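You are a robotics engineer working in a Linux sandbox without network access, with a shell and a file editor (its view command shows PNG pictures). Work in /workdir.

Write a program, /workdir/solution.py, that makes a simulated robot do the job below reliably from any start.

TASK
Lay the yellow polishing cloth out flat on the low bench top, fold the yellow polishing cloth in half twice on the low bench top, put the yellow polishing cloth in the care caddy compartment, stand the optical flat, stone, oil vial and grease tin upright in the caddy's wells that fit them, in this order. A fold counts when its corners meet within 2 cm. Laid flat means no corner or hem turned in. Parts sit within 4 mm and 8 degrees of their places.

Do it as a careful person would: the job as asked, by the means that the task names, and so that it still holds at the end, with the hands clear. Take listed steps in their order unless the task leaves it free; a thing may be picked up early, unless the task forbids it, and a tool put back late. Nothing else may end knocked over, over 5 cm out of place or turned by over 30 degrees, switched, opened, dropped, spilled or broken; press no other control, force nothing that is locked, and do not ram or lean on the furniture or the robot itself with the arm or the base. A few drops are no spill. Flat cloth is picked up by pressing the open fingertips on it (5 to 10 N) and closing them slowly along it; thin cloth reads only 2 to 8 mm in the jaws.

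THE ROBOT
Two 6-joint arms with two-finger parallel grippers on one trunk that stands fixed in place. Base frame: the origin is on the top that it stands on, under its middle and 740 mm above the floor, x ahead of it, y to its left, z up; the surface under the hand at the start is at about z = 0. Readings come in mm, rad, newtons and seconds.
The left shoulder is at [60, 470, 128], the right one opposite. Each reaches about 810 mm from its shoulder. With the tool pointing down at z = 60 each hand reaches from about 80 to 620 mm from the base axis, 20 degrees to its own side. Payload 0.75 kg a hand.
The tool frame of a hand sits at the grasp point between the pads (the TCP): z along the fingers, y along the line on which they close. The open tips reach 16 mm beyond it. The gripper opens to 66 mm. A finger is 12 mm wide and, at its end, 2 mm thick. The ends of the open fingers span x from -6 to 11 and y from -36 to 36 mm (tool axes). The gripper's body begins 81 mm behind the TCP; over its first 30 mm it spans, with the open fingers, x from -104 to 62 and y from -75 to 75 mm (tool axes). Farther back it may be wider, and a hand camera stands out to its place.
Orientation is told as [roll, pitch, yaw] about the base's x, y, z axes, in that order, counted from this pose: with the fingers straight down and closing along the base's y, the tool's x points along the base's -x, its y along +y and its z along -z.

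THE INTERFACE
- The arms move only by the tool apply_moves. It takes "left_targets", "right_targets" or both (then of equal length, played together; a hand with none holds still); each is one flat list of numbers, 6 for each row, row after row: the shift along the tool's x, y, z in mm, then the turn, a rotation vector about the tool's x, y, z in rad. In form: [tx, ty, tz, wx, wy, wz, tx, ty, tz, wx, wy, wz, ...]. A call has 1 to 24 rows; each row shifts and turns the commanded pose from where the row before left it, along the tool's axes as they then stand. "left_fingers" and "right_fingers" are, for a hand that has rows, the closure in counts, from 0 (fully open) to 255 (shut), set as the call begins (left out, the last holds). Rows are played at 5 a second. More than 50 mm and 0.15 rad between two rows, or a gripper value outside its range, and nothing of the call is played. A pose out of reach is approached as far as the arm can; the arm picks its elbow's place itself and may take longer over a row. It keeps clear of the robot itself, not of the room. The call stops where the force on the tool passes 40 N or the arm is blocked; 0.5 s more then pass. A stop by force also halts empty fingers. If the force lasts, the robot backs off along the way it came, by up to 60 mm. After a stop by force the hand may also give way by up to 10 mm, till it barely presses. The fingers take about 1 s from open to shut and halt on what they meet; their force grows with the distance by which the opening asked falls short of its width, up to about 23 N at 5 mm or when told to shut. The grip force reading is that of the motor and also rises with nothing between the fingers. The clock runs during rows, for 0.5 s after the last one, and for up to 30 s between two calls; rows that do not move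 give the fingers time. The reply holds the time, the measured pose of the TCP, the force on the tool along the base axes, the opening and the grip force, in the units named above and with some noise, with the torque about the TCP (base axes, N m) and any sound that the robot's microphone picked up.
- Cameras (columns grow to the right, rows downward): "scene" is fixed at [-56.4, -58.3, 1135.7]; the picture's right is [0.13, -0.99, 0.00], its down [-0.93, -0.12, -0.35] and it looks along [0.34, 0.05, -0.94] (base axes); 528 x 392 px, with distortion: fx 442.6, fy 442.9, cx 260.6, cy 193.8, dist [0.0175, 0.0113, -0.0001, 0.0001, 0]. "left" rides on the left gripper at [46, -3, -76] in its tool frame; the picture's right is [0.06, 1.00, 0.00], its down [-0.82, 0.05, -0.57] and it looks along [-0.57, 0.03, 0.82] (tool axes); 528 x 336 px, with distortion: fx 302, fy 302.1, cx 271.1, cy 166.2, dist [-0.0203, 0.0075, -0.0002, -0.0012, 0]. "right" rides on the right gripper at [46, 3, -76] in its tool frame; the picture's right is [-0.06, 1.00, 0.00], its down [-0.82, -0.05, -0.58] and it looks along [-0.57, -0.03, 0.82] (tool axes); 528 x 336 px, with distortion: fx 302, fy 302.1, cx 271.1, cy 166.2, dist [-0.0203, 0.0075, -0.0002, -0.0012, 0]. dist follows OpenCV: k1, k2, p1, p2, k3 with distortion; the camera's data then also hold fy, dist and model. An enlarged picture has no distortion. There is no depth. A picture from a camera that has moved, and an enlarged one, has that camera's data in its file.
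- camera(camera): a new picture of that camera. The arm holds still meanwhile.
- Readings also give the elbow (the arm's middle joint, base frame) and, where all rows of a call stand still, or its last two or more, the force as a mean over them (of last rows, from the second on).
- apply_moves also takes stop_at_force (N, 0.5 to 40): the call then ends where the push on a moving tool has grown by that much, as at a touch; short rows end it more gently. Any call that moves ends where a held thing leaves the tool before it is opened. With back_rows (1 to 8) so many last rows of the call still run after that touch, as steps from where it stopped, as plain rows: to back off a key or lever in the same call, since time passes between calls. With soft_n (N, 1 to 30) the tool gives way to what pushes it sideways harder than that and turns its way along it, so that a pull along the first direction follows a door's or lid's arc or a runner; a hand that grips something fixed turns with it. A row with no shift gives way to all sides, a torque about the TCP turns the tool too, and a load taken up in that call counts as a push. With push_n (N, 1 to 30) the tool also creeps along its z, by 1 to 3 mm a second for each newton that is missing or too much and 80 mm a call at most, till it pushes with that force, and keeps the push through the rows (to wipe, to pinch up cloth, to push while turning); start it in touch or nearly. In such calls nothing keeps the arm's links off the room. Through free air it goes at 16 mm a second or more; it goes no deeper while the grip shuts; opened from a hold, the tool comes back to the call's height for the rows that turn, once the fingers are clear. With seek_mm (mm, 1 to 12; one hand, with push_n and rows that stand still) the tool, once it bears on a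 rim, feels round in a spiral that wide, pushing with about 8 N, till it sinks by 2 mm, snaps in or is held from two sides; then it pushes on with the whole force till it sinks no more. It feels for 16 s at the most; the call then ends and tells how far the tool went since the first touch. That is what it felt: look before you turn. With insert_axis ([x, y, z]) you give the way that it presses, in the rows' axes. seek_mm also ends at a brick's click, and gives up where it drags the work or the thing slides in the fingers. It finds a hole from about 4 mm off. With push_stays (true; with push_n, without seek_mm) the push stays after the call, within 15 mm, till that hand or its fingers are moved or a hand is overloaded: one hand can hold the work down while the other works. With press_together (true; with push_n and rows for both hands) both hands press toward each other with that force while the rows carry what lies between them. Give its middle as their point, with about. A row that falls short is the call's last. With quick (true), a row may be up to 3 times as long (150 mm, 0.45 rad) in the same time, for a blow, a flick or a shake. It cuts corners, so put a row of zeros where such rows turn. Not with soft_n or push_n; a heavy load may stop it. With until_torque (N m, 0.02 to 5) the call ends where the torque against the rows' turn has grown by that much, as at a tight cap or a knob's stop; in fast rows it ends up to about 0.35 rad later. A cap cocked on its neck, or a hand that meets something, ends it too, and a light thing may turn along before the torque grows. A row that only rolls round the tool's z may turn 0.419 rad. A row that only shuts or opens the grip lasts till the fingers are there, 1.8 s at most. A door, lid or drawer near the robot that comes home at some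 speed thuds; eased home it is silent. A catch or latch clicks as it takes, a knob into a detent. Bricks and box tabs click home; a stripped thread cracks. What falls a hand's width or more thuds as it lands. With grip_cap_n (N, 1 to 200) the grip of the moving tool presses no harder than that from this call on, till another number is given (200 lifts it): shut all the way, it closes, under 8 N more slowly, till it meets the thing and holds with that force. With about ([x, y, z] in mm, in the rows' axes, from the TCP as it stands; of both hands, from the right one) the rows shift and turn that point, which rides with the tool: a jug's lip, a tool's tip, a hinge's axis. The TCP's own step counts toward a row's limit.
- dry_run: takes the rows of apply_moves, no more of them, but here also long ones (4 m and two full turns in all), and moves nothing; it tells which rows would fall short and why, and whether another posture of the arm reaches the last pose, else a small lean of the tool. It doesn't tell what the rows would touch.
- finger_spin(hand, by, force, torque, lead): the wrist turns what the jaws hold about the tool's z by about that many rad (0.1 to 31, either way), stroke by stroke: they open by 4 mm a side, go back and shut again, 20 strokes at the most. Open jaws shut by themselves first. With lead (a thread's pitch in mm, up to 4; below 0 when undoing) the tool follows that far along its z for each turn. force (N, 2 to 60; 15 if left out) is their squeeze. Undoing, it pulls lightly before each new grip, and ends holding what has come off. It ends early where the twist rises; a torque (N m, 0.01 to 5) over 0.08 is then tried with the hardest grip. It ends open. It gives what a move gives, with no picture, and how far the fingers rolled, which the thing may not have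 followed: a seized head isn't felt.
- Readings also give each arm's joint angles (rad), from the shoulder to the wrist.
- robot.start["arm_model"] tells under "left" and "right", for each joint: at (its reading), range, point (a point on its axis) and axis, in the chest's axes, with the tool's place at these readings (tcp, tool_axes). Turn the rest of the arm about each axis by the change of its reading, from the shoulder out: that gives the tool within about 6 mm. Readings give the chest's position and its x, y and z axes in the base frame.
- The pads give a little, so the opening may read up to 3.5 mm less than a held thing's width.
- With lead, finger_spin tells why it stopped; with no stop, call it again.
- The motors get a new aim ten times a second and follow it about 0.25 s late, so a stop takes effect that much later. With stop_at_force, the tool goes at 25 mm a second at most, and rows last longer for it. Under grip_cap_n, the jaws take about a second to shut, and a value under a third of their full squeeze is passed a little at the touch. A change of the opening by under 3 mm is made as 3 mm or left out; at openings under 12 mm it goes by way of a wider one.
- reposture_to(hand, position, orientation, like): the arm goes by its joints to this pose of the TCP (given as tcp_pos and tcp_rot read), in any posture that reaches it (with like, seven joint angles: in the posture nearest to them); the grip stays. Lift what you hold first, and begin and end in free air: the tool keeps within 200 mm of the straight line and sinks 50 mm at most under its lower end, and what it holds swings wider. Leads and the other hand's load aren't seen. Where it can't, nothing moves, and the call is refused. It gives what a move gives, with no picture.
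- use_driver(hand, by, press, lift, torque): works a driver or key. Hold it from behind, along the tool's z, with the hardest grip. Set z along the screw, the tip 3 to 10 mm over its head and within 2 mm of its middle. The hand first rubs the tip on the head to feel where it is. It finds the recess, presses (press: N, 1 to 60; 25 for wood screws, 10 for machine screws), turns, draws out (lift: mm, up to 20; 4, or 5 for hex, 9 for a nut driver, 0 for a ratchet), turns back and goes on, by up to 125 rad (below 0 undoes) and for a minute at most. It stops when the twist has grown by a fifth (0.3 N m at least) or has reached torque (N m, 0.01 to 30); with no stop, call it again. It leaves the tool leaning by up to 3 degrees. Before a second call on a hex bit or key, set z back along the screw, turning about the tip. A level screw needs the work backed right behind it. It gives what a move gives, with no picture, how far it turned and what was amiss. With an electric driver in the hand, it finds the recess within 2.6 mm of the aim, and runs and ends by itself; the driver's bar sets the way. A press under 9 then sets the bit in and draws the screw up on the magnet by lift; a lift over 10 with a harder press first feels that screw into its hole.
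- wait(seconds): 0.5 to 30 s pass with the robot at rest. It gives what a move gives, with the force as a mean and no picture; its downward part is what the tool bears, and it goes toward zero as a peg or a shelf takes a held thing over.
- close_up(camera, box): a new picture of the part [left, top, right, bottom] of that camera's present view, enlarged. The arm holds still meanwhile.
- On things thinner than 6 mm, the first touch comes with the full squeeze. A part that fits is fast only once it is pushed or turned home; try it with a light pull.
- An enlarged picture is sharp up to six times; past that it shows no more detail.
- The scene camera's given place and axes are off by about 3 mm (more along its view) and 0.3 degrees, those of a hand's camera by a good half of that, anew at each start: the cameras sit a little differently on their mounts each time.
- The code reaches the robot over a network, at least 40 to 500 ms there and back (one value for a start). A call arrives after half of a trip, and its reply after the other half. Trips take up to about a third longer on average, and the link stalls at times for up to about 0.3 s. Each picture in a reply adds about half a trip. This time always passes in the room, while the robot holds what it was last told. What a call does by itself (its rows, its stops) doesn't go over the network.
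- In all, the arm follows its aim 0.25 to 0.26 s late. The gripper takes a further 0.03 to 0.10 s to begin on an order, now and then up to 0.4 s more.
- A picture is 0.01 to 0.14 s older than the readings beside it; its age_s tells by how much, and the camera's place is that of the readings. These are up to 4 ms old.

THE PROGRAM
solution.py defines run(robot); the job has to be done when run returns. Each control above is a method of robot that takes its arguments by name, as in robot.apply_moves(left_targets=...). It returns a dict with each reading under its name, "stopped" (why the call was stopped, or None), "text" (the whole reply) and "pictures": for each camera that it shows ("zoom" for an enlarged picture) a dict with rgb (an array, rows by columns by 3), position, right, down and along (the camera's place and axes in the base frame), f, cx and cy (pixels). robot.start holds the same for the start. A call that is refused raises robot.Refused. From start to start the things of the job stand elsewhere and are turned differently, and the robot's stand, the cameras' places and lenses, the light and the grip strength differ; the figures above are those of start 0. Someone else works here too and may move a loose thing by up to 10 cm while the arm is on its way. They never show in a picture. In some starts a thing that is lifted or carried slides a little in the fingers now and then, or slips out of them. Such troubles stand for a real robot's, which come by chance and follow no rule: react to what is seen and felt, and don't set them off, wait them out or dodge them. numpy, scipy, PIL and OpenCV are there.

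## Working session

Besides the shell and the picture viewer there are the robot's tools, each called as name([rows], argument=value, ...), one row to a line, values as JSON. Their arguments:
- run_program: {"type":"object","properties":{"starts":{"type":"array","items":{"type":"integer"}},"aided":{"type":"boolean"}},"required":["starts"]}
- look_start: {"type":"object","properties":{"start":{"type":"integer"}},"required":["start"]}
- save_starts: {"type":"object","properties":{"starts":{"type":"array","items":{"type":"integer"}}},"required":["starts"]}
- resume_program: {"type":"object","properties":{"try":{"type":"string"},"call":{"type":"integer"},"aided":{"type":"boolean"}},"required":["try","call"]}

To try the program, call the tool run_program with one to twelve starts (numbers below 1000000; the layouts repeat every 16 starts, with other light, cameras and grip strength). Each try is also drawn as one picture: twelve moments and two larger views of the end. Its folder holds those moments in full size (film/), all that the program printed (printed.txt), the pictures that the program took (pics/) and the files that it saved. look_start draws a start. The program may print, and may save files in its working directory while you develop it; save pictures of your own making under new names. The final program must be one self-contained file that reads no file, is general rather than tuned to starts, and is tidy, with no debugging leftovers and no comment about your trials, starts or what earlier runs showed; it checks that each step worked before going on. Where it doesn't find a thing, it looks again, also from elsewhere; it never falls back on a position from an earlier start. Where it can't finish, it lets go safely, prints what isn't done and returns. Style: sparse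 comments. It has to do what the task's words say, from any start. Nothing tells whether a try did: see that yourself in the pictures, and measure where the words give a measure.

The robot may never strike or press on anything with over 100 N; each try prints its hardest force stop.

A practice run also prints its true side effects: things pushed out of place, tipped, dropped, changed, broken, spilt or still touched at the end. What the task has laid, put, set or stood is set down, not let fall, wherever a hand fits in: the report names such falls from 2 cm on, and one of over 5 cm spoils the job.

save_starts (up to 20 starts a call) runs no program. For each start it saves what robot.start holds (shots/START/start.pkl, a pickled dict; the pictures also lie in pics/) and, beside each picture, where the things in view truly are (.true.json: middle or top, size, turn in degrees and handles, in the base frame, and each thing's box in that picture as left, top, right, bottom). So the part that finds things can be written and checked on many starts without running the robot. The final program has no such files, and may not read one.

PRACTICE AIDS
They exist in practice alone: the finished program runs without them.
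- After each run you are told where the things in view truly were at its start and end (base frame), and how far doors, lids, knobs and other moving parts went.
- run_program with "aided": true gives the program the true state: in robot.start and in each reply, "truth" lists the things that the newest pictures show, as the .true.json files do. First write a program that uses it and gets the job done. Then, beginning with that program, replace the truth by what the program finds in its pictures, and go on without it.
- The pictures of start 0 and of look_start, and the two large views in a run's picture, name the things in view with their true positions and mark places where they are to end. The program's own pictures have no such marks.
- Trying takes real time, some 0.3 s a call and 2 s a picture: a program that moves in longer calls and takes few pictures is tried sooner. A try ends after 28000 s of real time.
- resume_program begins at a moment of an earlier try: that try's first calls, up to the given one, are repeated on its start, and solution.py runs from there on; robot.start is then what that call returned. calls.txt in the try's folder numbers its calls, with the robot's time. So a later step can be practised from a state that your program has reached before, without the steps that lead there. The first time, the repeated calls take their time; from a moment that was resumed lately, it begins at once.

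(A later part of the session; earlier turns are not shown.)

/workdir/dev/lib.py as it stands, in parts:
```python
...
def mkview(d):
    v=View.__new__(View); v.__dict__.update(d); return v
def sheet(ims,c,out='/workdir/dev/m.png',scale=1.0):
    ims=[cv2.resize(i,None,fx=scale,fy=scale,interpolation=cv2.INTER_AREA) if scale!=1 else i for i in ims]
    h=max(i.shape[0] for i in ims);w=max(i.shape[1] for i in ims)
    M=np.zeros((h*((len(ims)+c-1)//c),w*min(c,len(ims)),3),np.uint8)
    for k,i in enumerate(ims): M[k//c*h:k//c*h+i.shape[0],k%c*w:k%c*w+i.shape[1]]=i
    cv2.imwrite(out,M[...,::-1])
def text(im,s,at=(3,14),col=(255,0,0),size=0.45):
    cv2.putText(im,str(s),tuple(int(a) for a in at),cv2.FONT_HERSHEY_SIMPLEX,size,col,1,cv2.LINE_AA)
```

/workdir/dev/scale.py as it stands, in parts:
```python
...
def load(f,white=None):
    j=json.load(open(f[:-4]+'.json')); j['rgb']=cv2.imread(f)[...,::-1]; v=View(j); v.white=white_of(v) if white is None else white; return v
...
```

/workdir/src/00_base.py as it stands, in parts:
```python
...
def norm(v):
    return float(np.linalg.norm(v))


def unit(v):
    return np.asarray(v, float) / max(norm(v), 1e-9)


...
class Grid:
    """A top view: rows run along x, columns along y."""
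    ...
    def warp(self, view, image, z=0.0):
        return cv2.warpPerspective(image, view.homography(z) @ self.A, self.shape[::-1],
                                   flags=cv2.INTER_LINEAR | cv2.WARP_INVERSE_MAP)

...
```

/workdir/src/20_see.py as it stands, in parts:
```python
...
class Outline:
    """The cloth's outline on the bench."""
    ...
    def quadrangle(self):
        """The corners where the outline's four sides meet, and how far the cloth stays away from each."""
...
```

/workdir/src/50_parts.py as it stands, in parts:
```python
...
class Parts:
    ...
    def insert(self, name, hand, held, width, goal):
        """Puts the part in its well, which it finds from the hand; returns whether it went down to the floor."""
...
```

```bash
cd /workdir; cat src/30_job.py exp/dbg.py exp/e46.py exp/e45.py exp/e47.py
```

```text
# ---------------------------------------------------------------- the bench and the caddy

MAP = Grid((-80, -800), (720, 640), 2.0)
BODY = np.array([[x, y, z] for x in np.linspace(-104, 62, 7) for y in np.linspace(-75, 75, 7) for z in (-81, -111)])

SURVEY = {"left": [(400, 170, -0.2, (0, 0)), (260, 60, -1.6, (0.1, -0.3)), (200, 120, -0.4, (-0.2, 0.1)),
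                   (420, 150, -2.2, (0, 0)), (330, 230, -1.0, (0, 0)), (300, 40, 0.5, (0, -0.2))],
          "right": [(190, -110, 1.6, (0, 0)), (270, 50, 0.3, (0.1, 0.4)), (290, -30, 2.2, (0.3, 0.1)),
                    (400, -90, 1.2, (0, 0)), (300, -380, -0.4, (0, 0)), (330, 0, 1.0, (0.2, 0.3))]}


def hand_points(T, opening):
    """Points on the fingers and the gripper's body."""
    depth = np.array([0, 8, 16, 28, 45, 70.0])
    fingers = [[x + 0.12 * d * np.sign(x), s * (opening / 2 + t * (2 + 0.42 * d)), FINGER_END[2] - d]
               for d in depth for x in (-6, 11) for s in (-1, 1) for t in (0, 1)]
    return apply(T, fingers), apply(T, BODY)


def gap_over(heights, P, most=21.0):
    """About how far these points stay from the things on a height map."""
    for gap in np.arange(0.0, most, 3.0):
        cells = MAP.to_cell(P[:, None, :2] + circle((0, 0), gap, 8)).round().astype(int)
        tops = heights[cells[..., 1].clip(0, MAP.shape[0] - 1), cells[..., 0].clip(0, MAP.shape[1] - 1)]
        if ((tops > 0) & (tops + gap > P[:, 2:])).any():
            return gap - 1.5
    return most


def clearance(heights, T, opening):
    fingers, body = hand_points(T, opening)
    return min(gap_over(heights, np.vstack([fingers, body])), body[:, 2].min())


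def hands_apart(A, B):
    """The gap between the bodies of two grippers."""
    gaps = []
    for D in (inv(A) @ B, inv(B) @ A):
        P = apply(D, BODY)
        gaps.append(np.linalg.norm(P - np.clip(P, (-104, -75, -200), (62, 75, -81)), axis=1).min())
    return min(gaps)


def ease(arm, poses):
    """How comfortably the arm takes all these poses; below 0 it may not."""
    margin = min(arm.margin(T) for T in poses)
    return min(margin, 0.05 + 0.2 * margin, 0.11)


class Bench:
    def __init__(self, rig):
        self.rig = rig
        self.caddy, self.home, self.board, self.parts, self.filled = None, None, None, {}, []

    def well(self, name, yaw=0.0):
        return self.caddy @ flat_pose(*WELLS[name][0], yaw, CADDY_FLOOR + HALF[name][2])

    def overview(self):
        self.rig.park()
        self.rig.scene = self.rig.picture("scene")
        return self.rig.scene

    def calibrate(self):
        """Scales the scene camera by the caddy, maps the bench's grain, and learns from it how each arm's readings err."""
        rig = self.rig
        rig.white = self.overview().white
        rig.scene_scale = self.see_caddy()[1] + 0.001
        self.overview()
        rig.speckles = Speckles(rig.tiles((60, -470), (620, 540)), Grid((0, -560), (680, 600)))
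        for hand in HANDS:
            sighted, fixes = False, 0
            for x, y, yaw, lean in SURVEY[hand]:
                rig.travel({hand: pose(vec(x, y, 130), pointing_down(yaw, lean))}, fingers={hand: FULL_OPEN})
                sighted = sighted or rig.sight_fingers(hand)
                fixes += rig.look(hand).fixed
                log(hand, sighted, fixes, rig.mount_error[hand])
                if fixes >= 3 and sighted:
                    break
            if not fixes:
                raise Failed("the %s hand's camera finds no bearings on the bench" % hand)
            rig.park(hand)

    def see_caddy(self):
        """The caddy's pose, and how large it seems."""
        for _ in range(2):
            guess = guess_caddy(self.overview())
            if guess is not None:
                view = self.rig.zoom(apply(guess, level(rectangle((0, 0), CADDY_HALF + 15), CADDY_TOP)))
                T, share, scale = fit_caddy([view], guess, self.filled, stretch=0.01)
                log("caddy", T[:2, 3], round(math.degrees(yaw_of(T)), 1), round(share, 2), round(scale, 4))
                if share > 0.3:
                    return T, scale
        raise Failed("the caddy is not to be seen")

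    def find_caddy(self, touched=False):
        """Finds the caddy. If someone else has moved it, the place where it belongs moves with it."""
        T = self.see_caddy()[0]
        if self.home is None:
            self.home = T
        elif not touched and norm((T - self.caddy)[:3, 3]) > 25:
            self.home = flat_pose(*(self.home + T - self.caddy)[:2, 3], yaw_of(self.home) + yaw_of(T) - yaw_of(self.caddy))
            log("  home moved", self.home[:2, 3])
        self.caddy = T
        self.parts.update({name: self.well(name) for name in self.filled})
        return T

    def heights(self, *without):
        """A map of how high things stand on the bench."""
        things = [(circle((0, 0), 55), 900.0)]
        for arm in self.rig.arm.values():
            things += [(circle(arm.shoulder[:2], 122), 20.0), (circle(arm.shoulder[:2], 80), 190.0)]
        for T, half, top in ((self.board, BOARD_HALF[:2], 2 * BOARD_HALF[2]), (self.caddy, CADDY_HALF, CADDY_TOP)):
            if T is not None and not (T is self.caddy and "caddy" in without):
                things.append((apply(T, level(rectangle((0, 0), half))), top))
        for name, T in self.parts.items():
            if name not in without:
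                P = apply(T, hull_of(name))
                things.append((cv2.convexHull(P[:, :2].astype(np.float32))[:, 0], P[:, 2].max()))
        return np.max([MAP.fill(polygon) * np.float32(top) for polygon, top in things], axis=0)

    def room(self, *without):
        """A map of how far each place is from things, and from the end of the work area."""
        P = MAP.points()
        free = (self.heights(*without) == 0) & (P[..., 0] < 590) & (P[..., 1] < 530)
        return cv2.distanceTransform(free.astype(np.uint8), cv2.DIST_L2, 5) * MAP.cell

    def floors(self, P):
        """The heights at which a part near this place may rest."""
        near = lambda T, half: T is not None and (abs(apply(inv(T), P)[:2]) < half + 25).all()
        if near(self.caddy, CADDY_HALF):
            return CADDY_FLOOR, CADDY_TOP, 0.0
        return (0.0, 2 * BOARD_HALF[2]) if self.board is None or near(self.board, BOARD_HALF[:2]) else (0.0,)

    def sill(self, P):
        """The height below which a part at this place is hidden in a well."""
        return CADDY_TOP + 2 if any(norm((self.well(name)[:3, 3] - P)[:2]) < 20 for name in WELLS) else -np.inf

    def spots(self, name, views):
        """Places where the pictures seem to show a part, each with the picture that shows it best."""
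        P = BENCH.points()
        allowed = (P[..., 0] < 680) & (P[..., 1] < 600) & (np.linalg.norm(P, axis=2) > 70)
        for arm in self.rig.arm.values():
            allowed &= np.linalg.norm(P - arm.shoulder[:2], axis=2) > 120
        for spot, view in spots_of(name, views, allowed):
            view = copy.copy(view)
            view.floor = self.sill(spot)
            T, quality = fit_part(name, [view], spot, self.floors(spot))
            log("  spot", name, T[:3, 3], round(quality, 2))
            if quality > 0.45:
                yield spot, view, T, quality

    def survey(self):
        """Finds the board and the parts about it."""
        guess = guess_board(self.overview())
        mid = vec(260, 340) if guess is None else guess[:2, 3]
        views = self.rig.tiles(mid - (160, 220), mid + (160, 200))
        self.board = None if guess is None else fit_board(views, guess)[0]
        for name in PARTS:
            for _, _, T, quality in self.spots(name, views):
                if quality > 0.55:
                    self.parts[name] = T
                    break

    def hitches(self):
        """Stretches of wall that the fingers can grip, as (middle, outward bearing, thickness) in the caddy's frame."""
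        wall = CADDY_HALF[0] - TRAY_HALF
        for s in np.arange(-84.0, 85.0, 12.0):
            yield vec(s, wall / 2 - CADDY_HALF[1]), -math.pi / 2, wall
            for side in (-1, 1):
                yield vec(side * (CADDY_HALF[0] - wall / 2), TRAY_MID[1] + s), math.pi / 2 * (1 - side), wall
        for mid, size in WELLS.values():
            rim = mid[1] + np.max(size)
            yield vec(mid[0], (rim + CADDY_HALF[1]) / 2), math.pi / 2, CADDY_HALF[1] - rim

    def plan_tow(self, start, goal):
        way, heights, best = unit(goal[:2, 3] - start[:2, 3]), self.heights("caddy"), (-np.inf,)
        for mid, outward, wall in self.hitches():
            pull = unit(start[:2, :2] @ mid) @ way
            if abs(pull) < 0.9:
                continue
            for hand, side, lean in ((h, s, k) for h in HANDS for s in (-1, 1) for k in np.arange(-0.6, 0.61, 0.15)):
                grip = tip_pose(at(mid, CADDY_TOP - 10), leaning(outward + side * math.pi / 2, lean))
                poses = [start @ grip, shifted(start @ grip, 50 * UP), goal @ grip, shifted(goal @ grip, 50 * UP)]
                comfort = ease(self.rig.arm[hand], poses)
                score = 5 * comfort - math.acos(abs(pull)) + 0.3 * (pull > 0) - 0.2 * abs(lean)
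                if comfort > 0 and score > best[0] and clearance(heights, start @ grip, wall + 16) > 4:
                    best = (score, hand, grip, wall)
        return best[1:]

    def slide_caddy(self, place, within=12.0):
        """Tows the caddy by its wall to the pose that place() gives."""
        rig = self.rig
        for _ in range(6):
            start, goal = self.caddy, place()
            if norm(goal[:2, 3] - start[:2, 3]) < within:
                return
            for share in (1.0, 0.75, 0.5, 0.25):
                end = between(start, goal, share)
                plan = self.plan_tow(start, end)
                if plan:
                    break
            else:
                break
            hand, grip, wall = plan
            opening = wall + 16
            rig.travel({hand: shifted(start @ grip, 55 * UP)}, fingers={hand: FULL_OPEN})
            view = rig.look(hand)
            seen, share, _ = fit_caddy([view], start, self.filled, (5, 3, 2))
            log("tow", hand, grip[:3, 3], seen[:2, 3] - start[:2, 3], share)
            touched = share > 0.3 and norm(seen[:2, 3] - start[:2, 3]) < 8
            if touched:
                T = start @ grip
                rig.lower({hand: T}, (30, 17, 0), fingers={hand: opening})
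                rig.grip({hand: 0}, 3)
                log("  grip", rig.width(hand), wall, rig.where(hand)[:3, 3] - T[:3, 3])
                if abs(rig.width(hand) - wall) < 5:
                    stop = rig.follow({hand: [end @ grip]}, 16)
                    log("  towed", stop, rig.where(hand)[:3, 3] - (end @ grip)[:3, 3], rig.force(hand), rig.width(hand))
                    rig.follow({hand: [end @ grip]}, 16)
                rig.grip({hand: opening}, 3)
                rig.follow({hand: [shifted(rig.where(hand), 50 * UP)]}, 20)
            self.find_caddy(touched)
        if norm(place()[:2, 3] - self.caddy[:2, 3]) > 3 * within:
            raise Failed("the caddy could not be slid")
import pickle, time
np.set_printoptions(precision=1, suppress=True, linewidth=200)
_log = open('log.txt', 'a')
def log(*a):
    print(*a, file=_log, flush=True)
def truth(rig):
    return {t['name'].split()[-1]: t for t in rig.state.get('truth', [])}
def dump(name, obj):
    pickle.dump(obj, open(name + '.pkl', 'wb'))
def save(name, view):
    cv2.imwrite(name + '.png', (view.rgb if hasattr(view, 'rgb') else view)[..., ::-1])
def corners(rig):
    return np.array(truth(rig)['cloth']['own_corners'])
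def box(c, a, b=None, zs=(0,)):
    b = a if b is None else b
    return np.array([[c[0] + i * a, c[1] + j * b, z] for i in (-1, 1) for j in (-1, 1) for z in zs])
def show(cloth, name):
    rig = cloth.rig; sh = cloth.outline
    g = Grid(sh.mid - 240, sh.mid + 240, 1.0)
    im = g.warp(sh.view, sh.view.rgb, 2)
    for t in sh.tips():
        c = tuple(g.to_cell(t['at']).astype(int).tolist()); cv2.circle(im, c, 5, (255, 0, 0), 1)
    if truth(rig):
        C = corners(rig)
        for k, c in enumerate(C): cv2.drawMarker(im, tuple(g.to_cell(c).astype(int).tolist()), (0, 0, 255), cv2.MARKER_CROSS, 9, 2)
        log(name, C.astype(int).tolist(), 'sides', np.linalg.norm(C - np.roll(C, -1, 0), axis=1), truth(rig)['cloth']['lies_open'], 'top', truth(rig)['cloth']['top_z'])
    log(name, 'area', round(sh.area), 't', rig.state['time_s'], 'call', rig.calls)
    save(name, im[::-1, ::-1])
    dump(name, (sh.view.__dict__, rig.white, truth(rig)))
_call = Rig.call
def _counted(self, name, **a):
    self.calls = getattr(self, 'calls', 0) + 1
    r = _call(self, name, **a)
    if r.get('stopped'): log('    STOP', self.calls, r['stopped'], [self.width(h) for h in HANDS])
    return r
Rig.call = _counted
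def true_left_limit(rig):
    T = truth(rig); b = T['board']
    ys = [apply(flat_pose(*b['centre'][:2], math.radians(b['yaw'])), level(rectangle((0, 0), vec(130, 40))))[:, 1].min()]
    ys += [T[n]['centre'][1] - 38 for n in ('flat', 'stone', 'vial', 'tin') if n in T]
    return min(170, min(ys) - 15)
_play = Rig.play
def _checked(self, paths, fingers=None, **o):
    s = _play(self, paths, fingers, **o)
    for h, p in paths.items():
        if p[-1] is not None and not s and norm(p[-1][:3, 3] - self.where(h)[:3, 3]) > 30:
            log('SHORT', h, p[-1][:3, 3], self.where(h)[:3, 3], 'call', self.calls, [l for l in self.state['text'].split('\n') if not l.startswith(('left', 'right', 'chest', 'time', 'truth'))][:3])
    return s
Rig.play = _checked
def variant():
    L=eval(open('/workdir/exp/var.txt').read())
    if isinstance(L,dict): return L
    k=int(open('/workdir/exp/count.txt').read()); open('/workdir/exp/count.txt','w').write(str(k+1))
    V={**L[0],**L[k%len(L)]}; log(V); return V
def rect(cloth,name):
    sh=cloth.look(); show(cloth,name)
    r=cv2.minAreaRect(sh.points.astype(np.float32)); log('rect',np.r_[r[0],r[1],r[2]]); return r
def st(rig,name):
    rig.picture('scene'); log('  ',name,corners(rig).astype(int).tolist(),[rig.width(h) for h in HANDS],[tip_of(rig.where(h)).round().astype(int).tolist() for h in HANDS])

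def dump_cal(rig):
    dump('cal', ((rig.speckles.map.astype(np.float16), rig.speckles.known), {h: (rig.arm[h].fit, rig.arm[h].doubt) for h in HANDS}, rig.scene.__dict__, rig.mount_error, rig.scene_scale))
def restore(rig, run):
    c = pickle.load(open('/workdir/runs/%s/cal.pkl' % run, 'rb')); (m, k), fits, scene = c[:3]
    rig.speckles = Speckles([], Grid((0, -560), (680, 600))); rig.speckles.map, rig.speckles.known = m.astype(np.float32), k
    for h in HANDS: rig.arm[h].fit, rig.arm[h].doubt = fits[h]
    rig.scene.__dict__.update(scene); rig.white = rig.scene.white = white_of(rig.scene)
    if len(c) > 4: rig.scene_scale = c[4]
    if len(c) > 3: rig.mount_error = c[3]
    else:
        for h,x in (('left',vec(1.0,2.0,0.4)),('right',vec(-0.3,-0.6,-0.6))):
            rig.mount_error[h]=x; rig.arm[h].fit[12:15]+=x/1.5

_n = [0]
def dbg_low(view, rays):
    im = view.rgb.copy()
    for r in rays: cv2.circle(im, tuple(view.project(r[1]).astype(int).tolist()), 5, (255, 0, 0), 1)
    _n[0] += 1; save('low%02d' % _n[0], im[::-1, ::-1])

def dbg_zoom(rig, name, mid, half):
    v = rig.zoom(level(vec(*mid) + rectangle((0, 0), half))); save(name, v); dump(name, (v.__dict__, rig.white, truth(rig)))

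_pn = [0]
def dbg_part(rig, name, views, T):
    _pn[0] += 1; ims = []
    for v in views:
        im = v.rgb.copy()
        for b in BANDS[name]:
            P, D = rim_of(name, b, apply(inv(T), v.eye))
            for q in v.project(apply(T, P)):
                if abs(q).max() < 5000: cv2.circle(im, (int(q[0] + .5), int(q[1] + .5)), 1, (255, 0, 255), -1)
        ims.append(cv2.resize(im, (528, 336)))
    save('p%02d' % _pn[0], np.hstack(ims)); dump('p%02d' % _pn[0], (name, [v.__dict__ for v in views], T, truth(rig)))
    t = truth(rig).get(name)
    if t: log('    truth', t['centre'], t['yaw'], t['tilt'], 'p%02d' % _pn[0])
def dbg_caddy(v, T):
    im = v.rgb.copy(); im[v.hidden] //= 2
    for o in [rectangle(TRAY_MID, TRAY_HALF)] + [well_outline(n) for n in WELLS]:
        for q in v.project(apply(T, level(along_outline(o, 4.0, 2.0)[0], CADDY_TOP))):
            if abs(q).max() < 5000: cv2.circle(im, (int(q[0] + .5), int(q[1] + .5)), 1, (0, 255, 255), -1)
    save('w%02d' % _pn[0], im); dump('w%02d' % _pn[0], (v.__dict__, T))

def run(robot):
    import traceback
    try: main(robot)
    except Exception as e:
        log('CRASH', traceback.format_exc()); print('CRASH', e)
def aside(bench, cloth):
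    T = bench.caddy
    top = apply(T, level(rectangle((0, 0), CADDY_HALF)))[:, 1].max() - T[1, 3]
    return flat_pose(np.clip(T[0, 3], 380, 410), min(T[1, 3], cloth.limit - 500 - top), yaw_of(T))

def run(robot):
    rig = Rig(robot); bench = Bench(rig)
    bench.calibrate()
    home = bench.find_caddy()
    bench.survey()
    cloth = Cloth(bench); rng = np.random.default_rng(int(abs(home[0, 3]) * 1000))
    bench.slide_caddy(aside(bench, cloth)); dump_cal(rig)
    dump('bench', (home, bench.caddy, bench.board, bench.parts, cloth.y))
    k = 0
    while rig.state['time_s'] < 800:
        try:
            sh = cloth.look(); show(cloth, 'c%02d' % k); k += 1
            corners, gaps = sh.quadrangle(); sides = sides_of(corners)
            log('   quad', sides, gaps)
            drawn, cloth.drawn = cloth.drawn, 0
            if sides.min() > 306 and gaps.max() < 8.5 and sides.max() < 325:
                cloth.bias = rng.uniform(-5, 3); log(' fold bias', round(cloth.bias, 1))
                cloth.fold(corners)
                sh = cloth.look(4); show(cloth, 'f%02d' % k)
            elif drawn and sides.min() > 275 and sides.max() < 325 and gaps.max() < 12:
                log(' smooth'); cloth.smooth(corners, drawn)
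            else:
                cloth.step()
        except Failed as e:
            log('FAILED', e); print('FAILED', e)
            try: cloth.put_down(HANDS)
            except Failed: return
def run(robot):
    RUN = '060_start9'
    rig = Rig(robot); restore(rig, RUN); bench = Bench(rig)
    home, bench.caddy, bench.board, bench.parts, y = pickle.load(open('/workdir/runs/%s/bench.pkl' % RUN, 'rb'))
    cloth = Cloth(bench); V = variant()
    arm = rig.arm['right']; mid = vec(FOLD_X, y + 1, 12)
    radius = norm((tip_of(rig.where("right")) - mid)[:2])
    def P(a, rise, slack, lean=0.0):
        a, rise = math.radians(a) - math.pi / 2, math.radians(rise)
        return stretch_to(arm, mid + (radius - slack) * (math.cos(rise) * heading(a) + math.sin(rise) * UP), leaning(a, lean))
    def say(n):
        rig.picture('scene'); C = corners(rig); A = tip_of(rig.where('right'))
        log(n, C.astype(int).tolist(), A, 'outer', round(norm(C[2] - A)), 'inner', round(norm(C[3] - A)), 'max', round(max(norm((a - b)[:2]) for a in C for b in C)))
    for group in V['arc']:
        if group == 'pin':
            C = corners(rig); p = at(C[:2].mean(0) + (-8, -7, 0) - (3, 3, 0), 0)
            T = tip_pose(p, leaning(0.0, -0.3))
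            rig.travel({'left': shifted(T, (40, 40, 50))}, 150, fingers={'left': 0})
            rig.lower({'left': T}, (20, 8))
            rig.play({'left': [None] * 5}, push_n=6, insert_axis=(-T[2, :3]).tolist())
            log('pin', tip_of(rig.where('left')) - p); save('pin', rig.picture('left').rgb[::-1, ::-1])
        else:
            rig.follow({'right': [P(*r) for r in group]}, 15); say(group[-1])
    if 'pin' in V['arc']:
        rig.follow({'left': [cloth.nudged('left', vec(3, 3, 26)), cloth.nudged('left', vec(40, 40, 80))]}, 15); rig.park('left')
    cloth.let_go(['right'], 26); say('free')
    cloth.look(4); show(cloth, 'f')
def aside(bench, cloth):
    T = bench.caddy
    top = apply(T, level(rectangle((0, 0), CADDY_HALF)))[:, 1].max() - T[1, 3]
    return flat_pose(np.clip(T[0, 3], 380, 410), min(T[1, 3], cloth.limit - 500 - top), yaw_of(T))

def report(rig):
    rig.picture('scene'); T = truth(rig); c = T['caddy']; C = flat_pose(*c['centre'][:2], math.radians(c['yaw']))
    return {n: (np.r_[apply(inv(C), vec(*T[n]['centre'])) - at(WELLS[n][0], CADDY_FLOOR + HALF[n][2])].round().astype(int).tolist(), T[n]['tilt']) for n in PARTS if n in T}

def main(robot):
    import traceback
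    rig = Rig(robot); bench = Bench(rig)
    bench.calibrate()
    bench.find_caddy()
    bench.survey()
    cloth = Cloth(bench); goal = aside(bench, cloth)
    bench.slide_caddy(lambda: goal); dump_cal(rig)
    for _ in range(4):
        hand = cloth.lift(cloth.look().tips())
        if hand:
            s = np.sign(rig.arm[hand].shoulder[1])
            rig.travel({hand: cloth.hanging(hand, vec(340, s * 780, 480))}, 480); rig.grip({hand: 66}, 8); rig.park()
            break
    dump('bench', (bench.home, bench.caddy, bench.board, bench.parts, cloth.y)); log('PARTS from call', rig.calls, rig.state['time_s'])
    parts = Parts(bench)
    for name in PARTS:
        try:
            parts.seat(name)
        except Exception as e:
            log('FAILED', name, traceback.format_exc()); print('FAILED', name, e)
        log('DONE', name, rig.calls, rig.state['time_s'])
    bench.find_caddy()
    bench.slide_caddy(lambda: bench.home); rig.park()
    log('END', report(rig), (bench.caddy - bench.home)[:2, 3], rig.state['time_s'])
```

```bash
cd /workdir; nproc; ls runs | grep 063; for d in runs/063_start*; do echo -n "$d: "; grep -v area $d/log.txt | awk '/^c[0-9][0-9] \[/{printf "%s ", $(NF-2)} /^ pair.*True/{printf "S "} /^ lift/{printf "L"} /caught/{printf "c%s ", $2} /hand over/{printf "H "} /pinch.* 0\.0\)/{printf "p0 "} /STOP/{printf "STOP "} /smooth/{printf "sm "} /fold bias/{printf "FOLD "}'; echo; done; cat dev/mont.py; cat exp/var.txt
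```

```text
2
063_start0
063_start1
063_start11
063_start12
063_start13
063_start14
063_start15
063_start3
063_start4
063_start5
063_start6
063_start8
runs/063_start0: 0.24 Lc1.8 0.4 Lc2.0 0.47 S 0.75 S 1.0 FOLD 0.26 S STOP 0.22 Lc1.8 0.47 S 0.85 S 0.87 S 0.82 S STOP 0.39 S 
runs/063_start1: 0.21 Lc3.5 0.57 S 0.97 sm 0.97 S 0.94 S 0.96 sm 0.98 FOLD 0.27 Lc2.4 H c2.4 H c1.8 H c1.8 0.42 Lc1.8 
runs/063_start11: 0.21 Lc6.5 H c1.5 0.45 Lc2.7 0.33 Lc4.4 H c1.7 0.43 Lc3.6 0.46 S 0.89 S 0.95 S 0.98 sm 0.99 S 0.99 sm 0.98 S 0.97 sm 
runs/063_start12: 0.22 Lc2.3 H c2.9 H c2.3 H c1.5 0.44 S p0 0.47 S 0.47 S p0 0.5 S 0.44 Lc0.2 c2.3 0.33 S 0.97 sm 0.97 S p0 0.97 S 0.98 sm 0.99 FOLD 0.27 Lc1.5 H c1.3 
runs/063_start13: 0.22 Lc2.4 H c5.2 H c1.8 H c2.5 H c2.3 H 
runs/063_start14: 0.21 Lc1.6 0.37 S 0.96 sm 0.96 S 0.96 S 0.97 S 0.95 sm 0.98 S 0.98 S 0.96 S 0.88 S p0 0.88 S 0.97 sm 0.98 S 
runs/063_start15: 0.22 Lc2.5 H c0.3 c6.6 0.46 S p0 0.46 S 0.45 S 0.43 S 0.45 S 0.65 S 0.41 Lp0 0.42 S p0 0.41 Lc0.0 c2.0 H c6.9 0.4 Lc2.5 H c8.4 H 
runs/063_start3: 0.24 Lc1.4 0.38 S STOP 0.27 Lc1.7 0.41 Lc2.4 0.46 S 0.66 S 0.66 S 0.63 S 0.82 S STOP 0.25 Lc1.9 H c2.2 0.46 Lc1.4 0.45 Lc5.0 
runs/063_start4: 0.22 Lc1.4 H c1.7 0.52 S 0.99 sm 0.99 S 0.97 sm 0.99 FOLD 0.28 Lc1.8 H c1.4 0.46 Lc1.7 H c1.6 0.37 S 0.47 S 0.46 S 
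runs/063_start5: 0.21 Lc1.6 H c1.6 0.39 Lc2.4 0.44 Lc2.2 0.39 S 0.61 S 0.89 S 0.98 S 0.94 S 0.93 S 0.89 S 0.92 S 
runs/063_start6: 0.21 Lc2.0 H c1.7 0.43 S p0 0.45 Lc2.3 H c1.4 0.29 Lc2.0 H c1.7 0.46 S 0.97 S 0.97 sm 0.98 S 0.96 sm 0.99 FOLD 
runs/063_start8: 0.21 Lc1.4 0.6 S 0.98 S 0.99 FOLD 0.27 S 0.27 S 0.27 Lc1.8 H c1.8 0.55 S 0.88 S 0.98 S 0.98 sm 0.99 FOLD 0.26 Lc1.8 H c1.4 
import sys
from PIL import Image, ImageDraw
def mont(files,out,cols=3,scale=1.0):
    ims=[Image.open(f).convert('RGB') for f in files]
    ims=[i.resize((int(i.width*scale),int(i.height*scale)),Image.LANCZOS) for i in ims]
    w=max(i.width for i in ims);h=max(i.height for i in ims)
    rows=(len(ims)+cols-1)//cols
    M=Image.new('RGB',(w*min(cols,len(ims)),h*rows))
    for k,i in enumerate(ims):
        ImageDraw.Draw(i).text((3,3),files[k].split('/')[-1][:-4],fill=(255,0,0))
        M.paste(i,((k%cols)*w,(k//cols)*h))
    M.save(out)
if __name__=='__main__':
    mont(sys.argv[3:],'/workdir/dev/m.png',int(sys.argv[1]),float(sys.argv[2]))
{'arc': [[(10, 6, 2), (25, 10, 5), (45, 13, 8), (67, 15, 8), (90, 18, 8), (105, 22, 7), (120, 27, 5), (135, 31, 3), (150, 31, 1, .3)], [(157, 18, 0, .35), (160, 4, 0, .35)], 'pin', [(170, 0, 0, .3)], [(180, -1, 0, .25)], [(186, -1, 0, .25)]]}
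```

```bash
cd /workdir; cat runs/063_start14/log.txt | cut -c1-260 | head -90
```

```text
left True 1 [ 2.   0.2 -1.5]
left True 2 [ 2.   0.2 -1.5]
left True 3 [ 2.   0.2 -1.5]
right True 1 [ 0.3 -1.8 -2.6]
right True 2 [ 0.3 -1.8 -2.6]
right True 3 [ 0.3 -1.8 -2.6]
caddy [ 359.1 -185.9] -32.87886475616188 0.6639784946236559
  spot flat [311.9 500.8  22. ] 0.99
  spot stone [281.7 314.6  17. ] 1.0
  spot vial [332.2 418.7  14. ] 0.88
  spot tin [210.2 477.   36. ] 0.85
tow right [ 111.7 -121.5   28. ] [0.3 2.2] 0.9428571428571428
  grip 6.7 6.599999999999994 [ 0.4 -0.2 -1.2]
  towed None [-1.3  6.1 -2. ] [-5.4  3.8  4. ] 6.7
caddy [ 377.9 -457.7] -32.38034572978468 0.6478494623655914
c00 [[554, 440, 1], [471, 527, 1], [574, 477, 1], [492, 295, 1]] sides [120.2 114.5 199.6 157.7] 0.21 top 55.0
c00 area 20257 t 100.5 call 66
   quad [259.  150.6 133.4 106.6] [24.4 18.7  3.4 12.4]
 lift left [501.6 514.8   0. ]
  pinch [('left', array([-1.2,  1. ,  0.3]), 8.3)]
  catch [(array([382.8,  28.5, 271.3]), 4.433350455364612)]
  caught 1.6 [-3.1 19.6 15.9]
  draw -1 293.66074280366524 -45 [0.09, 0.11]
c01 [[156, -51, 18], [241, 115, 34], [330, 26, 1], [233, -185, 2]] sides [187.2 130.1 232.2 155.4] 0.37 top 53.0
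c01 area 33527 t 178.6 call 98
   quad [148.8 257.5 182.7 257.5] [50.3  2.6 21.4 24.8]
 pair 6.1 [ 225.8 -177.7] [319.1  30.4] 313 True
  plan (array([0., 0.]), array([0., 0.]), np.float64(1.0), np.float64(24.0)) 0.0
  pinch [('left', array([-1.6, -0.4, -1.2]), 2.6), ('right', array([-2.2, -0.8, -1.9]), 2.6)]
   hung [[148, -213, 113], [127, 78, 73], [125, 96, 323], [136, -184, 318]] [2.6, 2.6] [[119, 93, 334], [119, -181, 332]]
   down [[242, -227, 1], [206, 86, 1], [468, 92, 24], [481, -182, 18]] [2.6, 2.6] [[457, 94, 35], [461, -185, 33]]
c02 [[239, -219, 1], [210, 93, 1], [521, 109, 1], [549, -190, 9]] sides [313.3 311.4 300.4 311.5] 0.96 top 9.0
c02 area 93450 t 235.2 call 123
   quad [313.  304.9 304.7 298.7] [2.2 4.2 2.4 7.1]
 smooth
c03 [[275, -222, 1], [243, 91, 1], [555, 109, 1], [586, -188, 5]] sides [314.6 312.5 298.6 312.9] 0.96 top 7.0
c03 area 93828 t 266.3 call 139
   quad [313.  309.2 301.  300.7] [2.5 4.  1.6 5.5]
 pair 7.5 [ 268.6 -215.3] [ 577.7 -181.8] 313 True
  plan (array([90.,  0.]), array([0.7, 0.2]), np.float64(-1.0), np.float64(-96.0)) 0.0
SHORT left [ 275.5 -192.1  140. ] [ 273.2 -187.1  109.6] call 141 []
  pinch [('left', array([ 13.2, -15.1,   3.8]), 2.9), ('right', array([-0.5,  1.7,  0.3]), 2.6)]
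   hung [[588, 82, 317], [602, 115, 89], [595, -188, 88], [585, -144, 323]] [2.9, 2.2] [[568, 83, 334], [572, -172, 342]]
   down [[248, 94, 1], [516, 95, 1], [497, -216, 1], [248, -165, 1]] [2.9, 2.2] [[243, 86, 21], [240, -181, 26]]
c04 [[212, 133, 1], [519, 77, 1], [462, -230, 1], [221, -128, 1]] sides [312.1 312.2 261.7 261.2] 0.96 top 22.0
c04 area 92860 t 330.2 call 165
   quad [295.6 309.5 316.6 312.1] [40.4  3.6  1.5  7.8]
 pair 7.6 [508.8  79.5] [205.  134.6] 313 True
  plan (array([ 0., 60.]), array([0.2, 0.5]), np.float64(1.0), np.float64(-80.0)) 0.0
  pinch [('left', array([ 4.9,  1.4, -0.3]), 2.6), ('right', array([-2.1, 14.5,  3.3]), 2.9)]
   hung [[126, 86, 319], [141, -199, 297], [124, -212, 63], [116, 78, 77]] [2.6, 4.2] [[115, 79, 331], [120, -179, 334]]
   down [[477, 86, 30], [467, -203, 1], [215, -222, 1], [266, 47, 1]] [2.6, 1.9] [[459, 82, 38], [463, -171, 32]]
c05 [[523, 108, 1], [541, -202, 2], [234, -222, 1], [268, 49, 1]] sides [310.5 307.7 273.1 261.7] 0.97 top 22.0
c05 area 93676 t 392.6 call 192
   quad [305.6 310.2 312.8 309.3] [40.8  3.9  4.7  8.9]
 pair 7.4 [512.  110.2] [ 530.3 -195.3] 313 True
  plan (array([0., 0.]), array([0., 0.]), np.float64(1.0), np.float64(-3.0)) 0.0
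  pinch [('left', array([-3.4, -3.4, -1.5]), 2.6), ('right', array([-2. ,  0.6, -1.3]), 2.6)]
   hung [[129, 107, 317], [125, -203, 322], [119, -222, 83], [136, 78, 74]] [2.6, 2.6] [[118, 98, 331], [114, -189, 334]]
   down [[483, 105, 20], [475, -204, 12], [222, -214, 1], [215, 93, 1]] [2.6, 2.6] [[467, 95, 31], [464, -187, 25]]
c06 [[512, 103, 1], [520, -204, 1], [225, -223, 1], [214, 86, 1]] sides [307.1 295.6 309.2 298.5] 0.95 top 15.0
c06 area 91978 t 452.8 call 219
   quad [312.2 295.8 313.1 298.6] [5.1 4.5 6.3 4.6]
 smooth
c07 [[542, 104, 1], [556, -202, 1], [245, -224, 1], [232, 85, 1]] sides [306.3 311.8 309.3 310.6] 0.98 top 10.0
c07 area 95598 t 482.6 call 234
   quad [311.5 312.1 305.7 312.7] [6.5 3.9 2.6 2.8]
 pair 7.6 [ 545.7 -194.6] [ 238.4 -217.7] 313 True
  plan (array([90.,  0.]), array([0.7, 0. ]), np.float64(-1.0), np.float64(-94.0)) 0.0
SHORT left [ 247.8 -193.4  140. ] [ 246.4 -190.5  108.2] call 236 []
  pinch [('left', array([  9.2, -17. ,   4.1]), 2.6), ('right', array([-2.6,  0.5, -1. ]), 2.9)]
   hung [[601, -181, 77], [585, -189, 322], [594, 70, 323], [579, 116, 95]] [2.6, 2.9] [[567, 81, 334], [572, -173, 340]]
   down [[514, -201, 2], [237, -195, 22], [253, 88, 3], [498, 93, 1]] [2.6, 2.9] [[241, 86, 24], [240, -179, 28]]
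c08 [[496, -220, 2], [182, -191, 1], [219, 111, 5], [499, 75, 1]] sides [315.3 304.3 282.3 295. ] 0.98 top 16.0
c08 area 94828 t 547.8 call 261
   quad [317.5 314.9 299.1 307.1] [ 3.4  3.9 17.1  6.9]
 pair 7.3 [ 175.4 -184.7] [ 485.9 -213.1] 313 True
  plan (array([60.,  0.]), array([-0.7,  0. ]), np.float64(-1.0), np.float64(-85.0)) 0.0
  pinch [('left', array([  2.2, -11.5,   2.2]), 2.6), ('right', array([-2.2,  2.3, -1.3]), 2.9)]
   hung [[582, -192, 326], [576, 65, 305], [580, 125, 119], [587, -161, 98]] [2.6, 2.6] [[569, 76, 336], [573, -174, 342]]
   down [[239, -194, 20], [222, 98, 2], [494, 130, 2], [499, -167, 1]] [2.9, 2.6] [[239, 86, 23], [241, -175, 24]]
c09 [[186, -200, 1], [177, 75, 1], [478, 128, 2], [480, -170, 1]] sides [275.1 305.6 298.  295.5] 0.96 top 23.0
c09 area 91958 t 606.9 call 286
   quad [298.1 317.4 316.4 296.8] [16.9  7.1 18.2  6.7]
 pair 6.4 [467.8 130.3] [171.8  78.3] 313 True
  plan (array([0., 0.]), array([ 0. , -0.2]), np.float64(-1.0), np.float64(80.0)) 0.0
  pinch [('left', array([ 1. , -2.4, -1.3]), 2.6), ('right', array([-4. , -1.1, -0.2]), 2.6)]
   hung [[602, -211, 95], [589, -190, 288], [582, 107, 332], [573, 80, 105]] [2.6, 2.6] [[571, 99, 350], [582, -190, 330]]
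   down [[467, -251, 1], [233, -190, 1], [240, 114, 8], [499, 45, 1]] [2.2, 2.6] [[239, 98, 17], [239, -188, 23]]
c10 [[460, -244, 1], [180, -186, 1], [216, 107, 5], [480, 52, 1]] sides [285.9 295.2 269.7 296.7] 0.88 top 25.0
```

```bash
cd /workdir; python3 dev/mont.py 9 0.42 runs/063_start15/c0[0-8].png runs/063_start3/c0[0-8].png runs/063_start5/c0[0-8].png runs/063_start11/c0[0-8].png runs/063_start0/c0[0-4].png runs/063_start0/c0[6-9].png runs/063_start12/c0[0-8].png
```

```text
(no output)
```

View /workdir/dev/m.png

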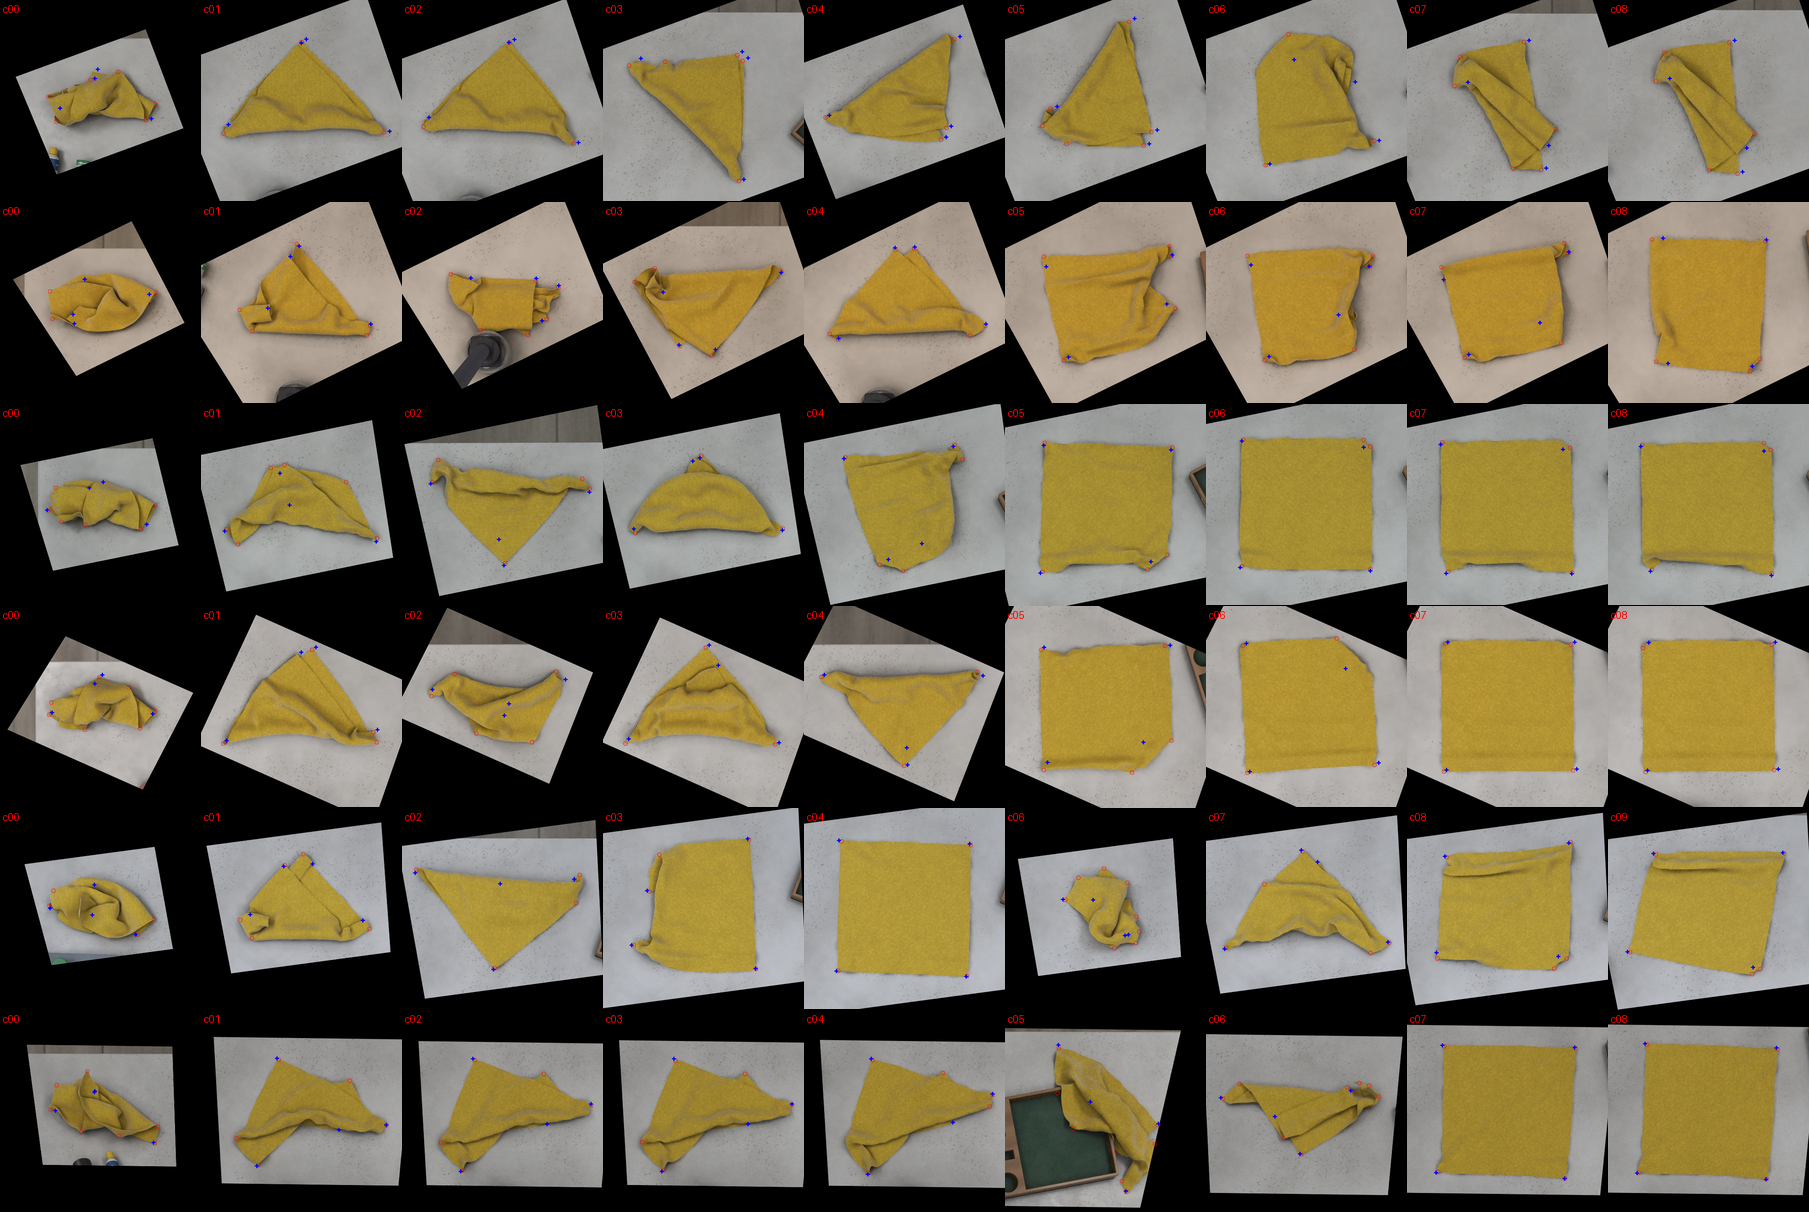

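```bash
cd /workdir; cat dev/lib.py; cat dev/corn.py; sed -n 98,125p runs/063_start14/calls.txt | cut -c1-150
```

```text
import glob,pickle,sys,os
src=''.join(open(p).read() for p in sorted(glob.glob('/workdir/src/*.py')))
def log(*a): pass
exec(compile(src,'src','exec'))
np.set_printoptions(precision=2, suppress=True, linewidth=200)
def mkview(d):
    v=View.__new__(View); v.__dict__.update(d); return v
def sheet(ims,c,out='/workdir/dev/m.png',scale=1.0):
    ims=[cv2.resize(i,None,fx=scale,fy=scale,interpolation=cv2.INTER_AREA) if scale!=1 else i for i in ims]
    h=max(i.shape[0] for i in ims);w=max(i.shape[1] for i in ims)
    M=np.zeros((h*((len(ims)+c-1)//c),w*min(c,len(ims)),3),np.uint8)
    for k,i in enumerate(ims): M[k//c*h:k//c*h+i.shape[0],k%c*w:k%c*w+i.shape[1]]=i
    cv2.imwrite(out,M[...,::-1])
def text(im,s,at=(3,14),col=(255,0,0),size=0.45):
    cv2.putText(im,str(s),tuple(int(a) for a in at),cv2.FONT_HERSHEY_SIMPLEX,size,col,1,cv2.LINE_AA)
import sys,pickle,cv2,numpy as np
sys.path.insert(0,'dev')
from lib import *
rows=[]
for f in sys.argv[1:]:
    d,w,T=pickle.load(open(f,'rb')); v=View.__new__(View); v.__dict__.update(d)
    row=[]
    for c in T['cloth']['own_corners']:
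        g=Grid(np.array(c[:2])-40,np.array(c[:2])+40,0.33)
        im=g.warp(v,v.rgb,2)[:240,:240]; row.append(im[::-1,::-1])
    rows.append(np.hstack(row))
im=np.vstack(rows)
cv2.imwrite('dev/m.png',im[...,::-1])
98 179.4 s close_up
99 185.5 s apply_moves
100 187.1 s apply_moves
101 188.5 s apply_moves
102 189.5 s apply_moves
103 191.7 s apply_moves
104 198.5 s apply_moves
105 199.9 s apply_moves
106 201.2 s apply_moves
107 206.0 s apply_moves
108 206.3 s camera
109 212.2 s apply_moves
110 213.8 s apply_moves
111 214.1 s camera
112 215.8 s apply_moves
113 217.4 s apply_moves
114 220.5 s apply_moves
115 221.9 s apply_moves
116 223.4 s apply_moves
117 224.8 s apply_moves
118 226.6 s apply_moves
119 232.3 s apply_moves
120 233.9 s apply_moves
121 235.2 s apply_moves
122 235.5 s camera
123 236.0 s close_up
124 242.7 s apply_moves
125 243.9 s apply_moves
```

```bash
cd /workdir; cat > dev/ears.py <<'E'
import sys,pickle,glob,re
sys.path.insert(0,'dev')
from lib import *
ims=[]
for f in sorted(sum((glob.glob(p) for p in sys.argv[1:]),[])):
    d,w,T=pickle.load(open(f,'rb')); v=mkview(d)
    if T['cloth']['lies_open']<0.87: continue
    sh=Outline(v); C,gaps=sh.quadrangle()
    own=np.array(T['cloth']['own_corners'])
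    for c,gap in zip(C,gaps):
        if gap>8.5 and gap<35:
            m=c+unit(sh.mid-c)*22
            g=Grid(m-45,m+45,0.45); im=np.ascontiguousarray(g.warp(v,v.rgb,2)[:200,:200][::-1,::-1])
            k=np.argmin(np.linalg.norm(own[:,:2]-c,axis=1))
            text(im,re.sub(r'runs/|start|\.pkl','',f)+' k%d g%d z%d'%(k,gap,own[k,2]),size=0.42); ims.append(im)
print(len(ims)); sheet(ims[:54],9)
E
python3 dev/ears.py 'runs/063_*/c[0-9][0-9].pkl' 'runs/060_*/c[0-9][0-9].pkl'
```

```text
64
```

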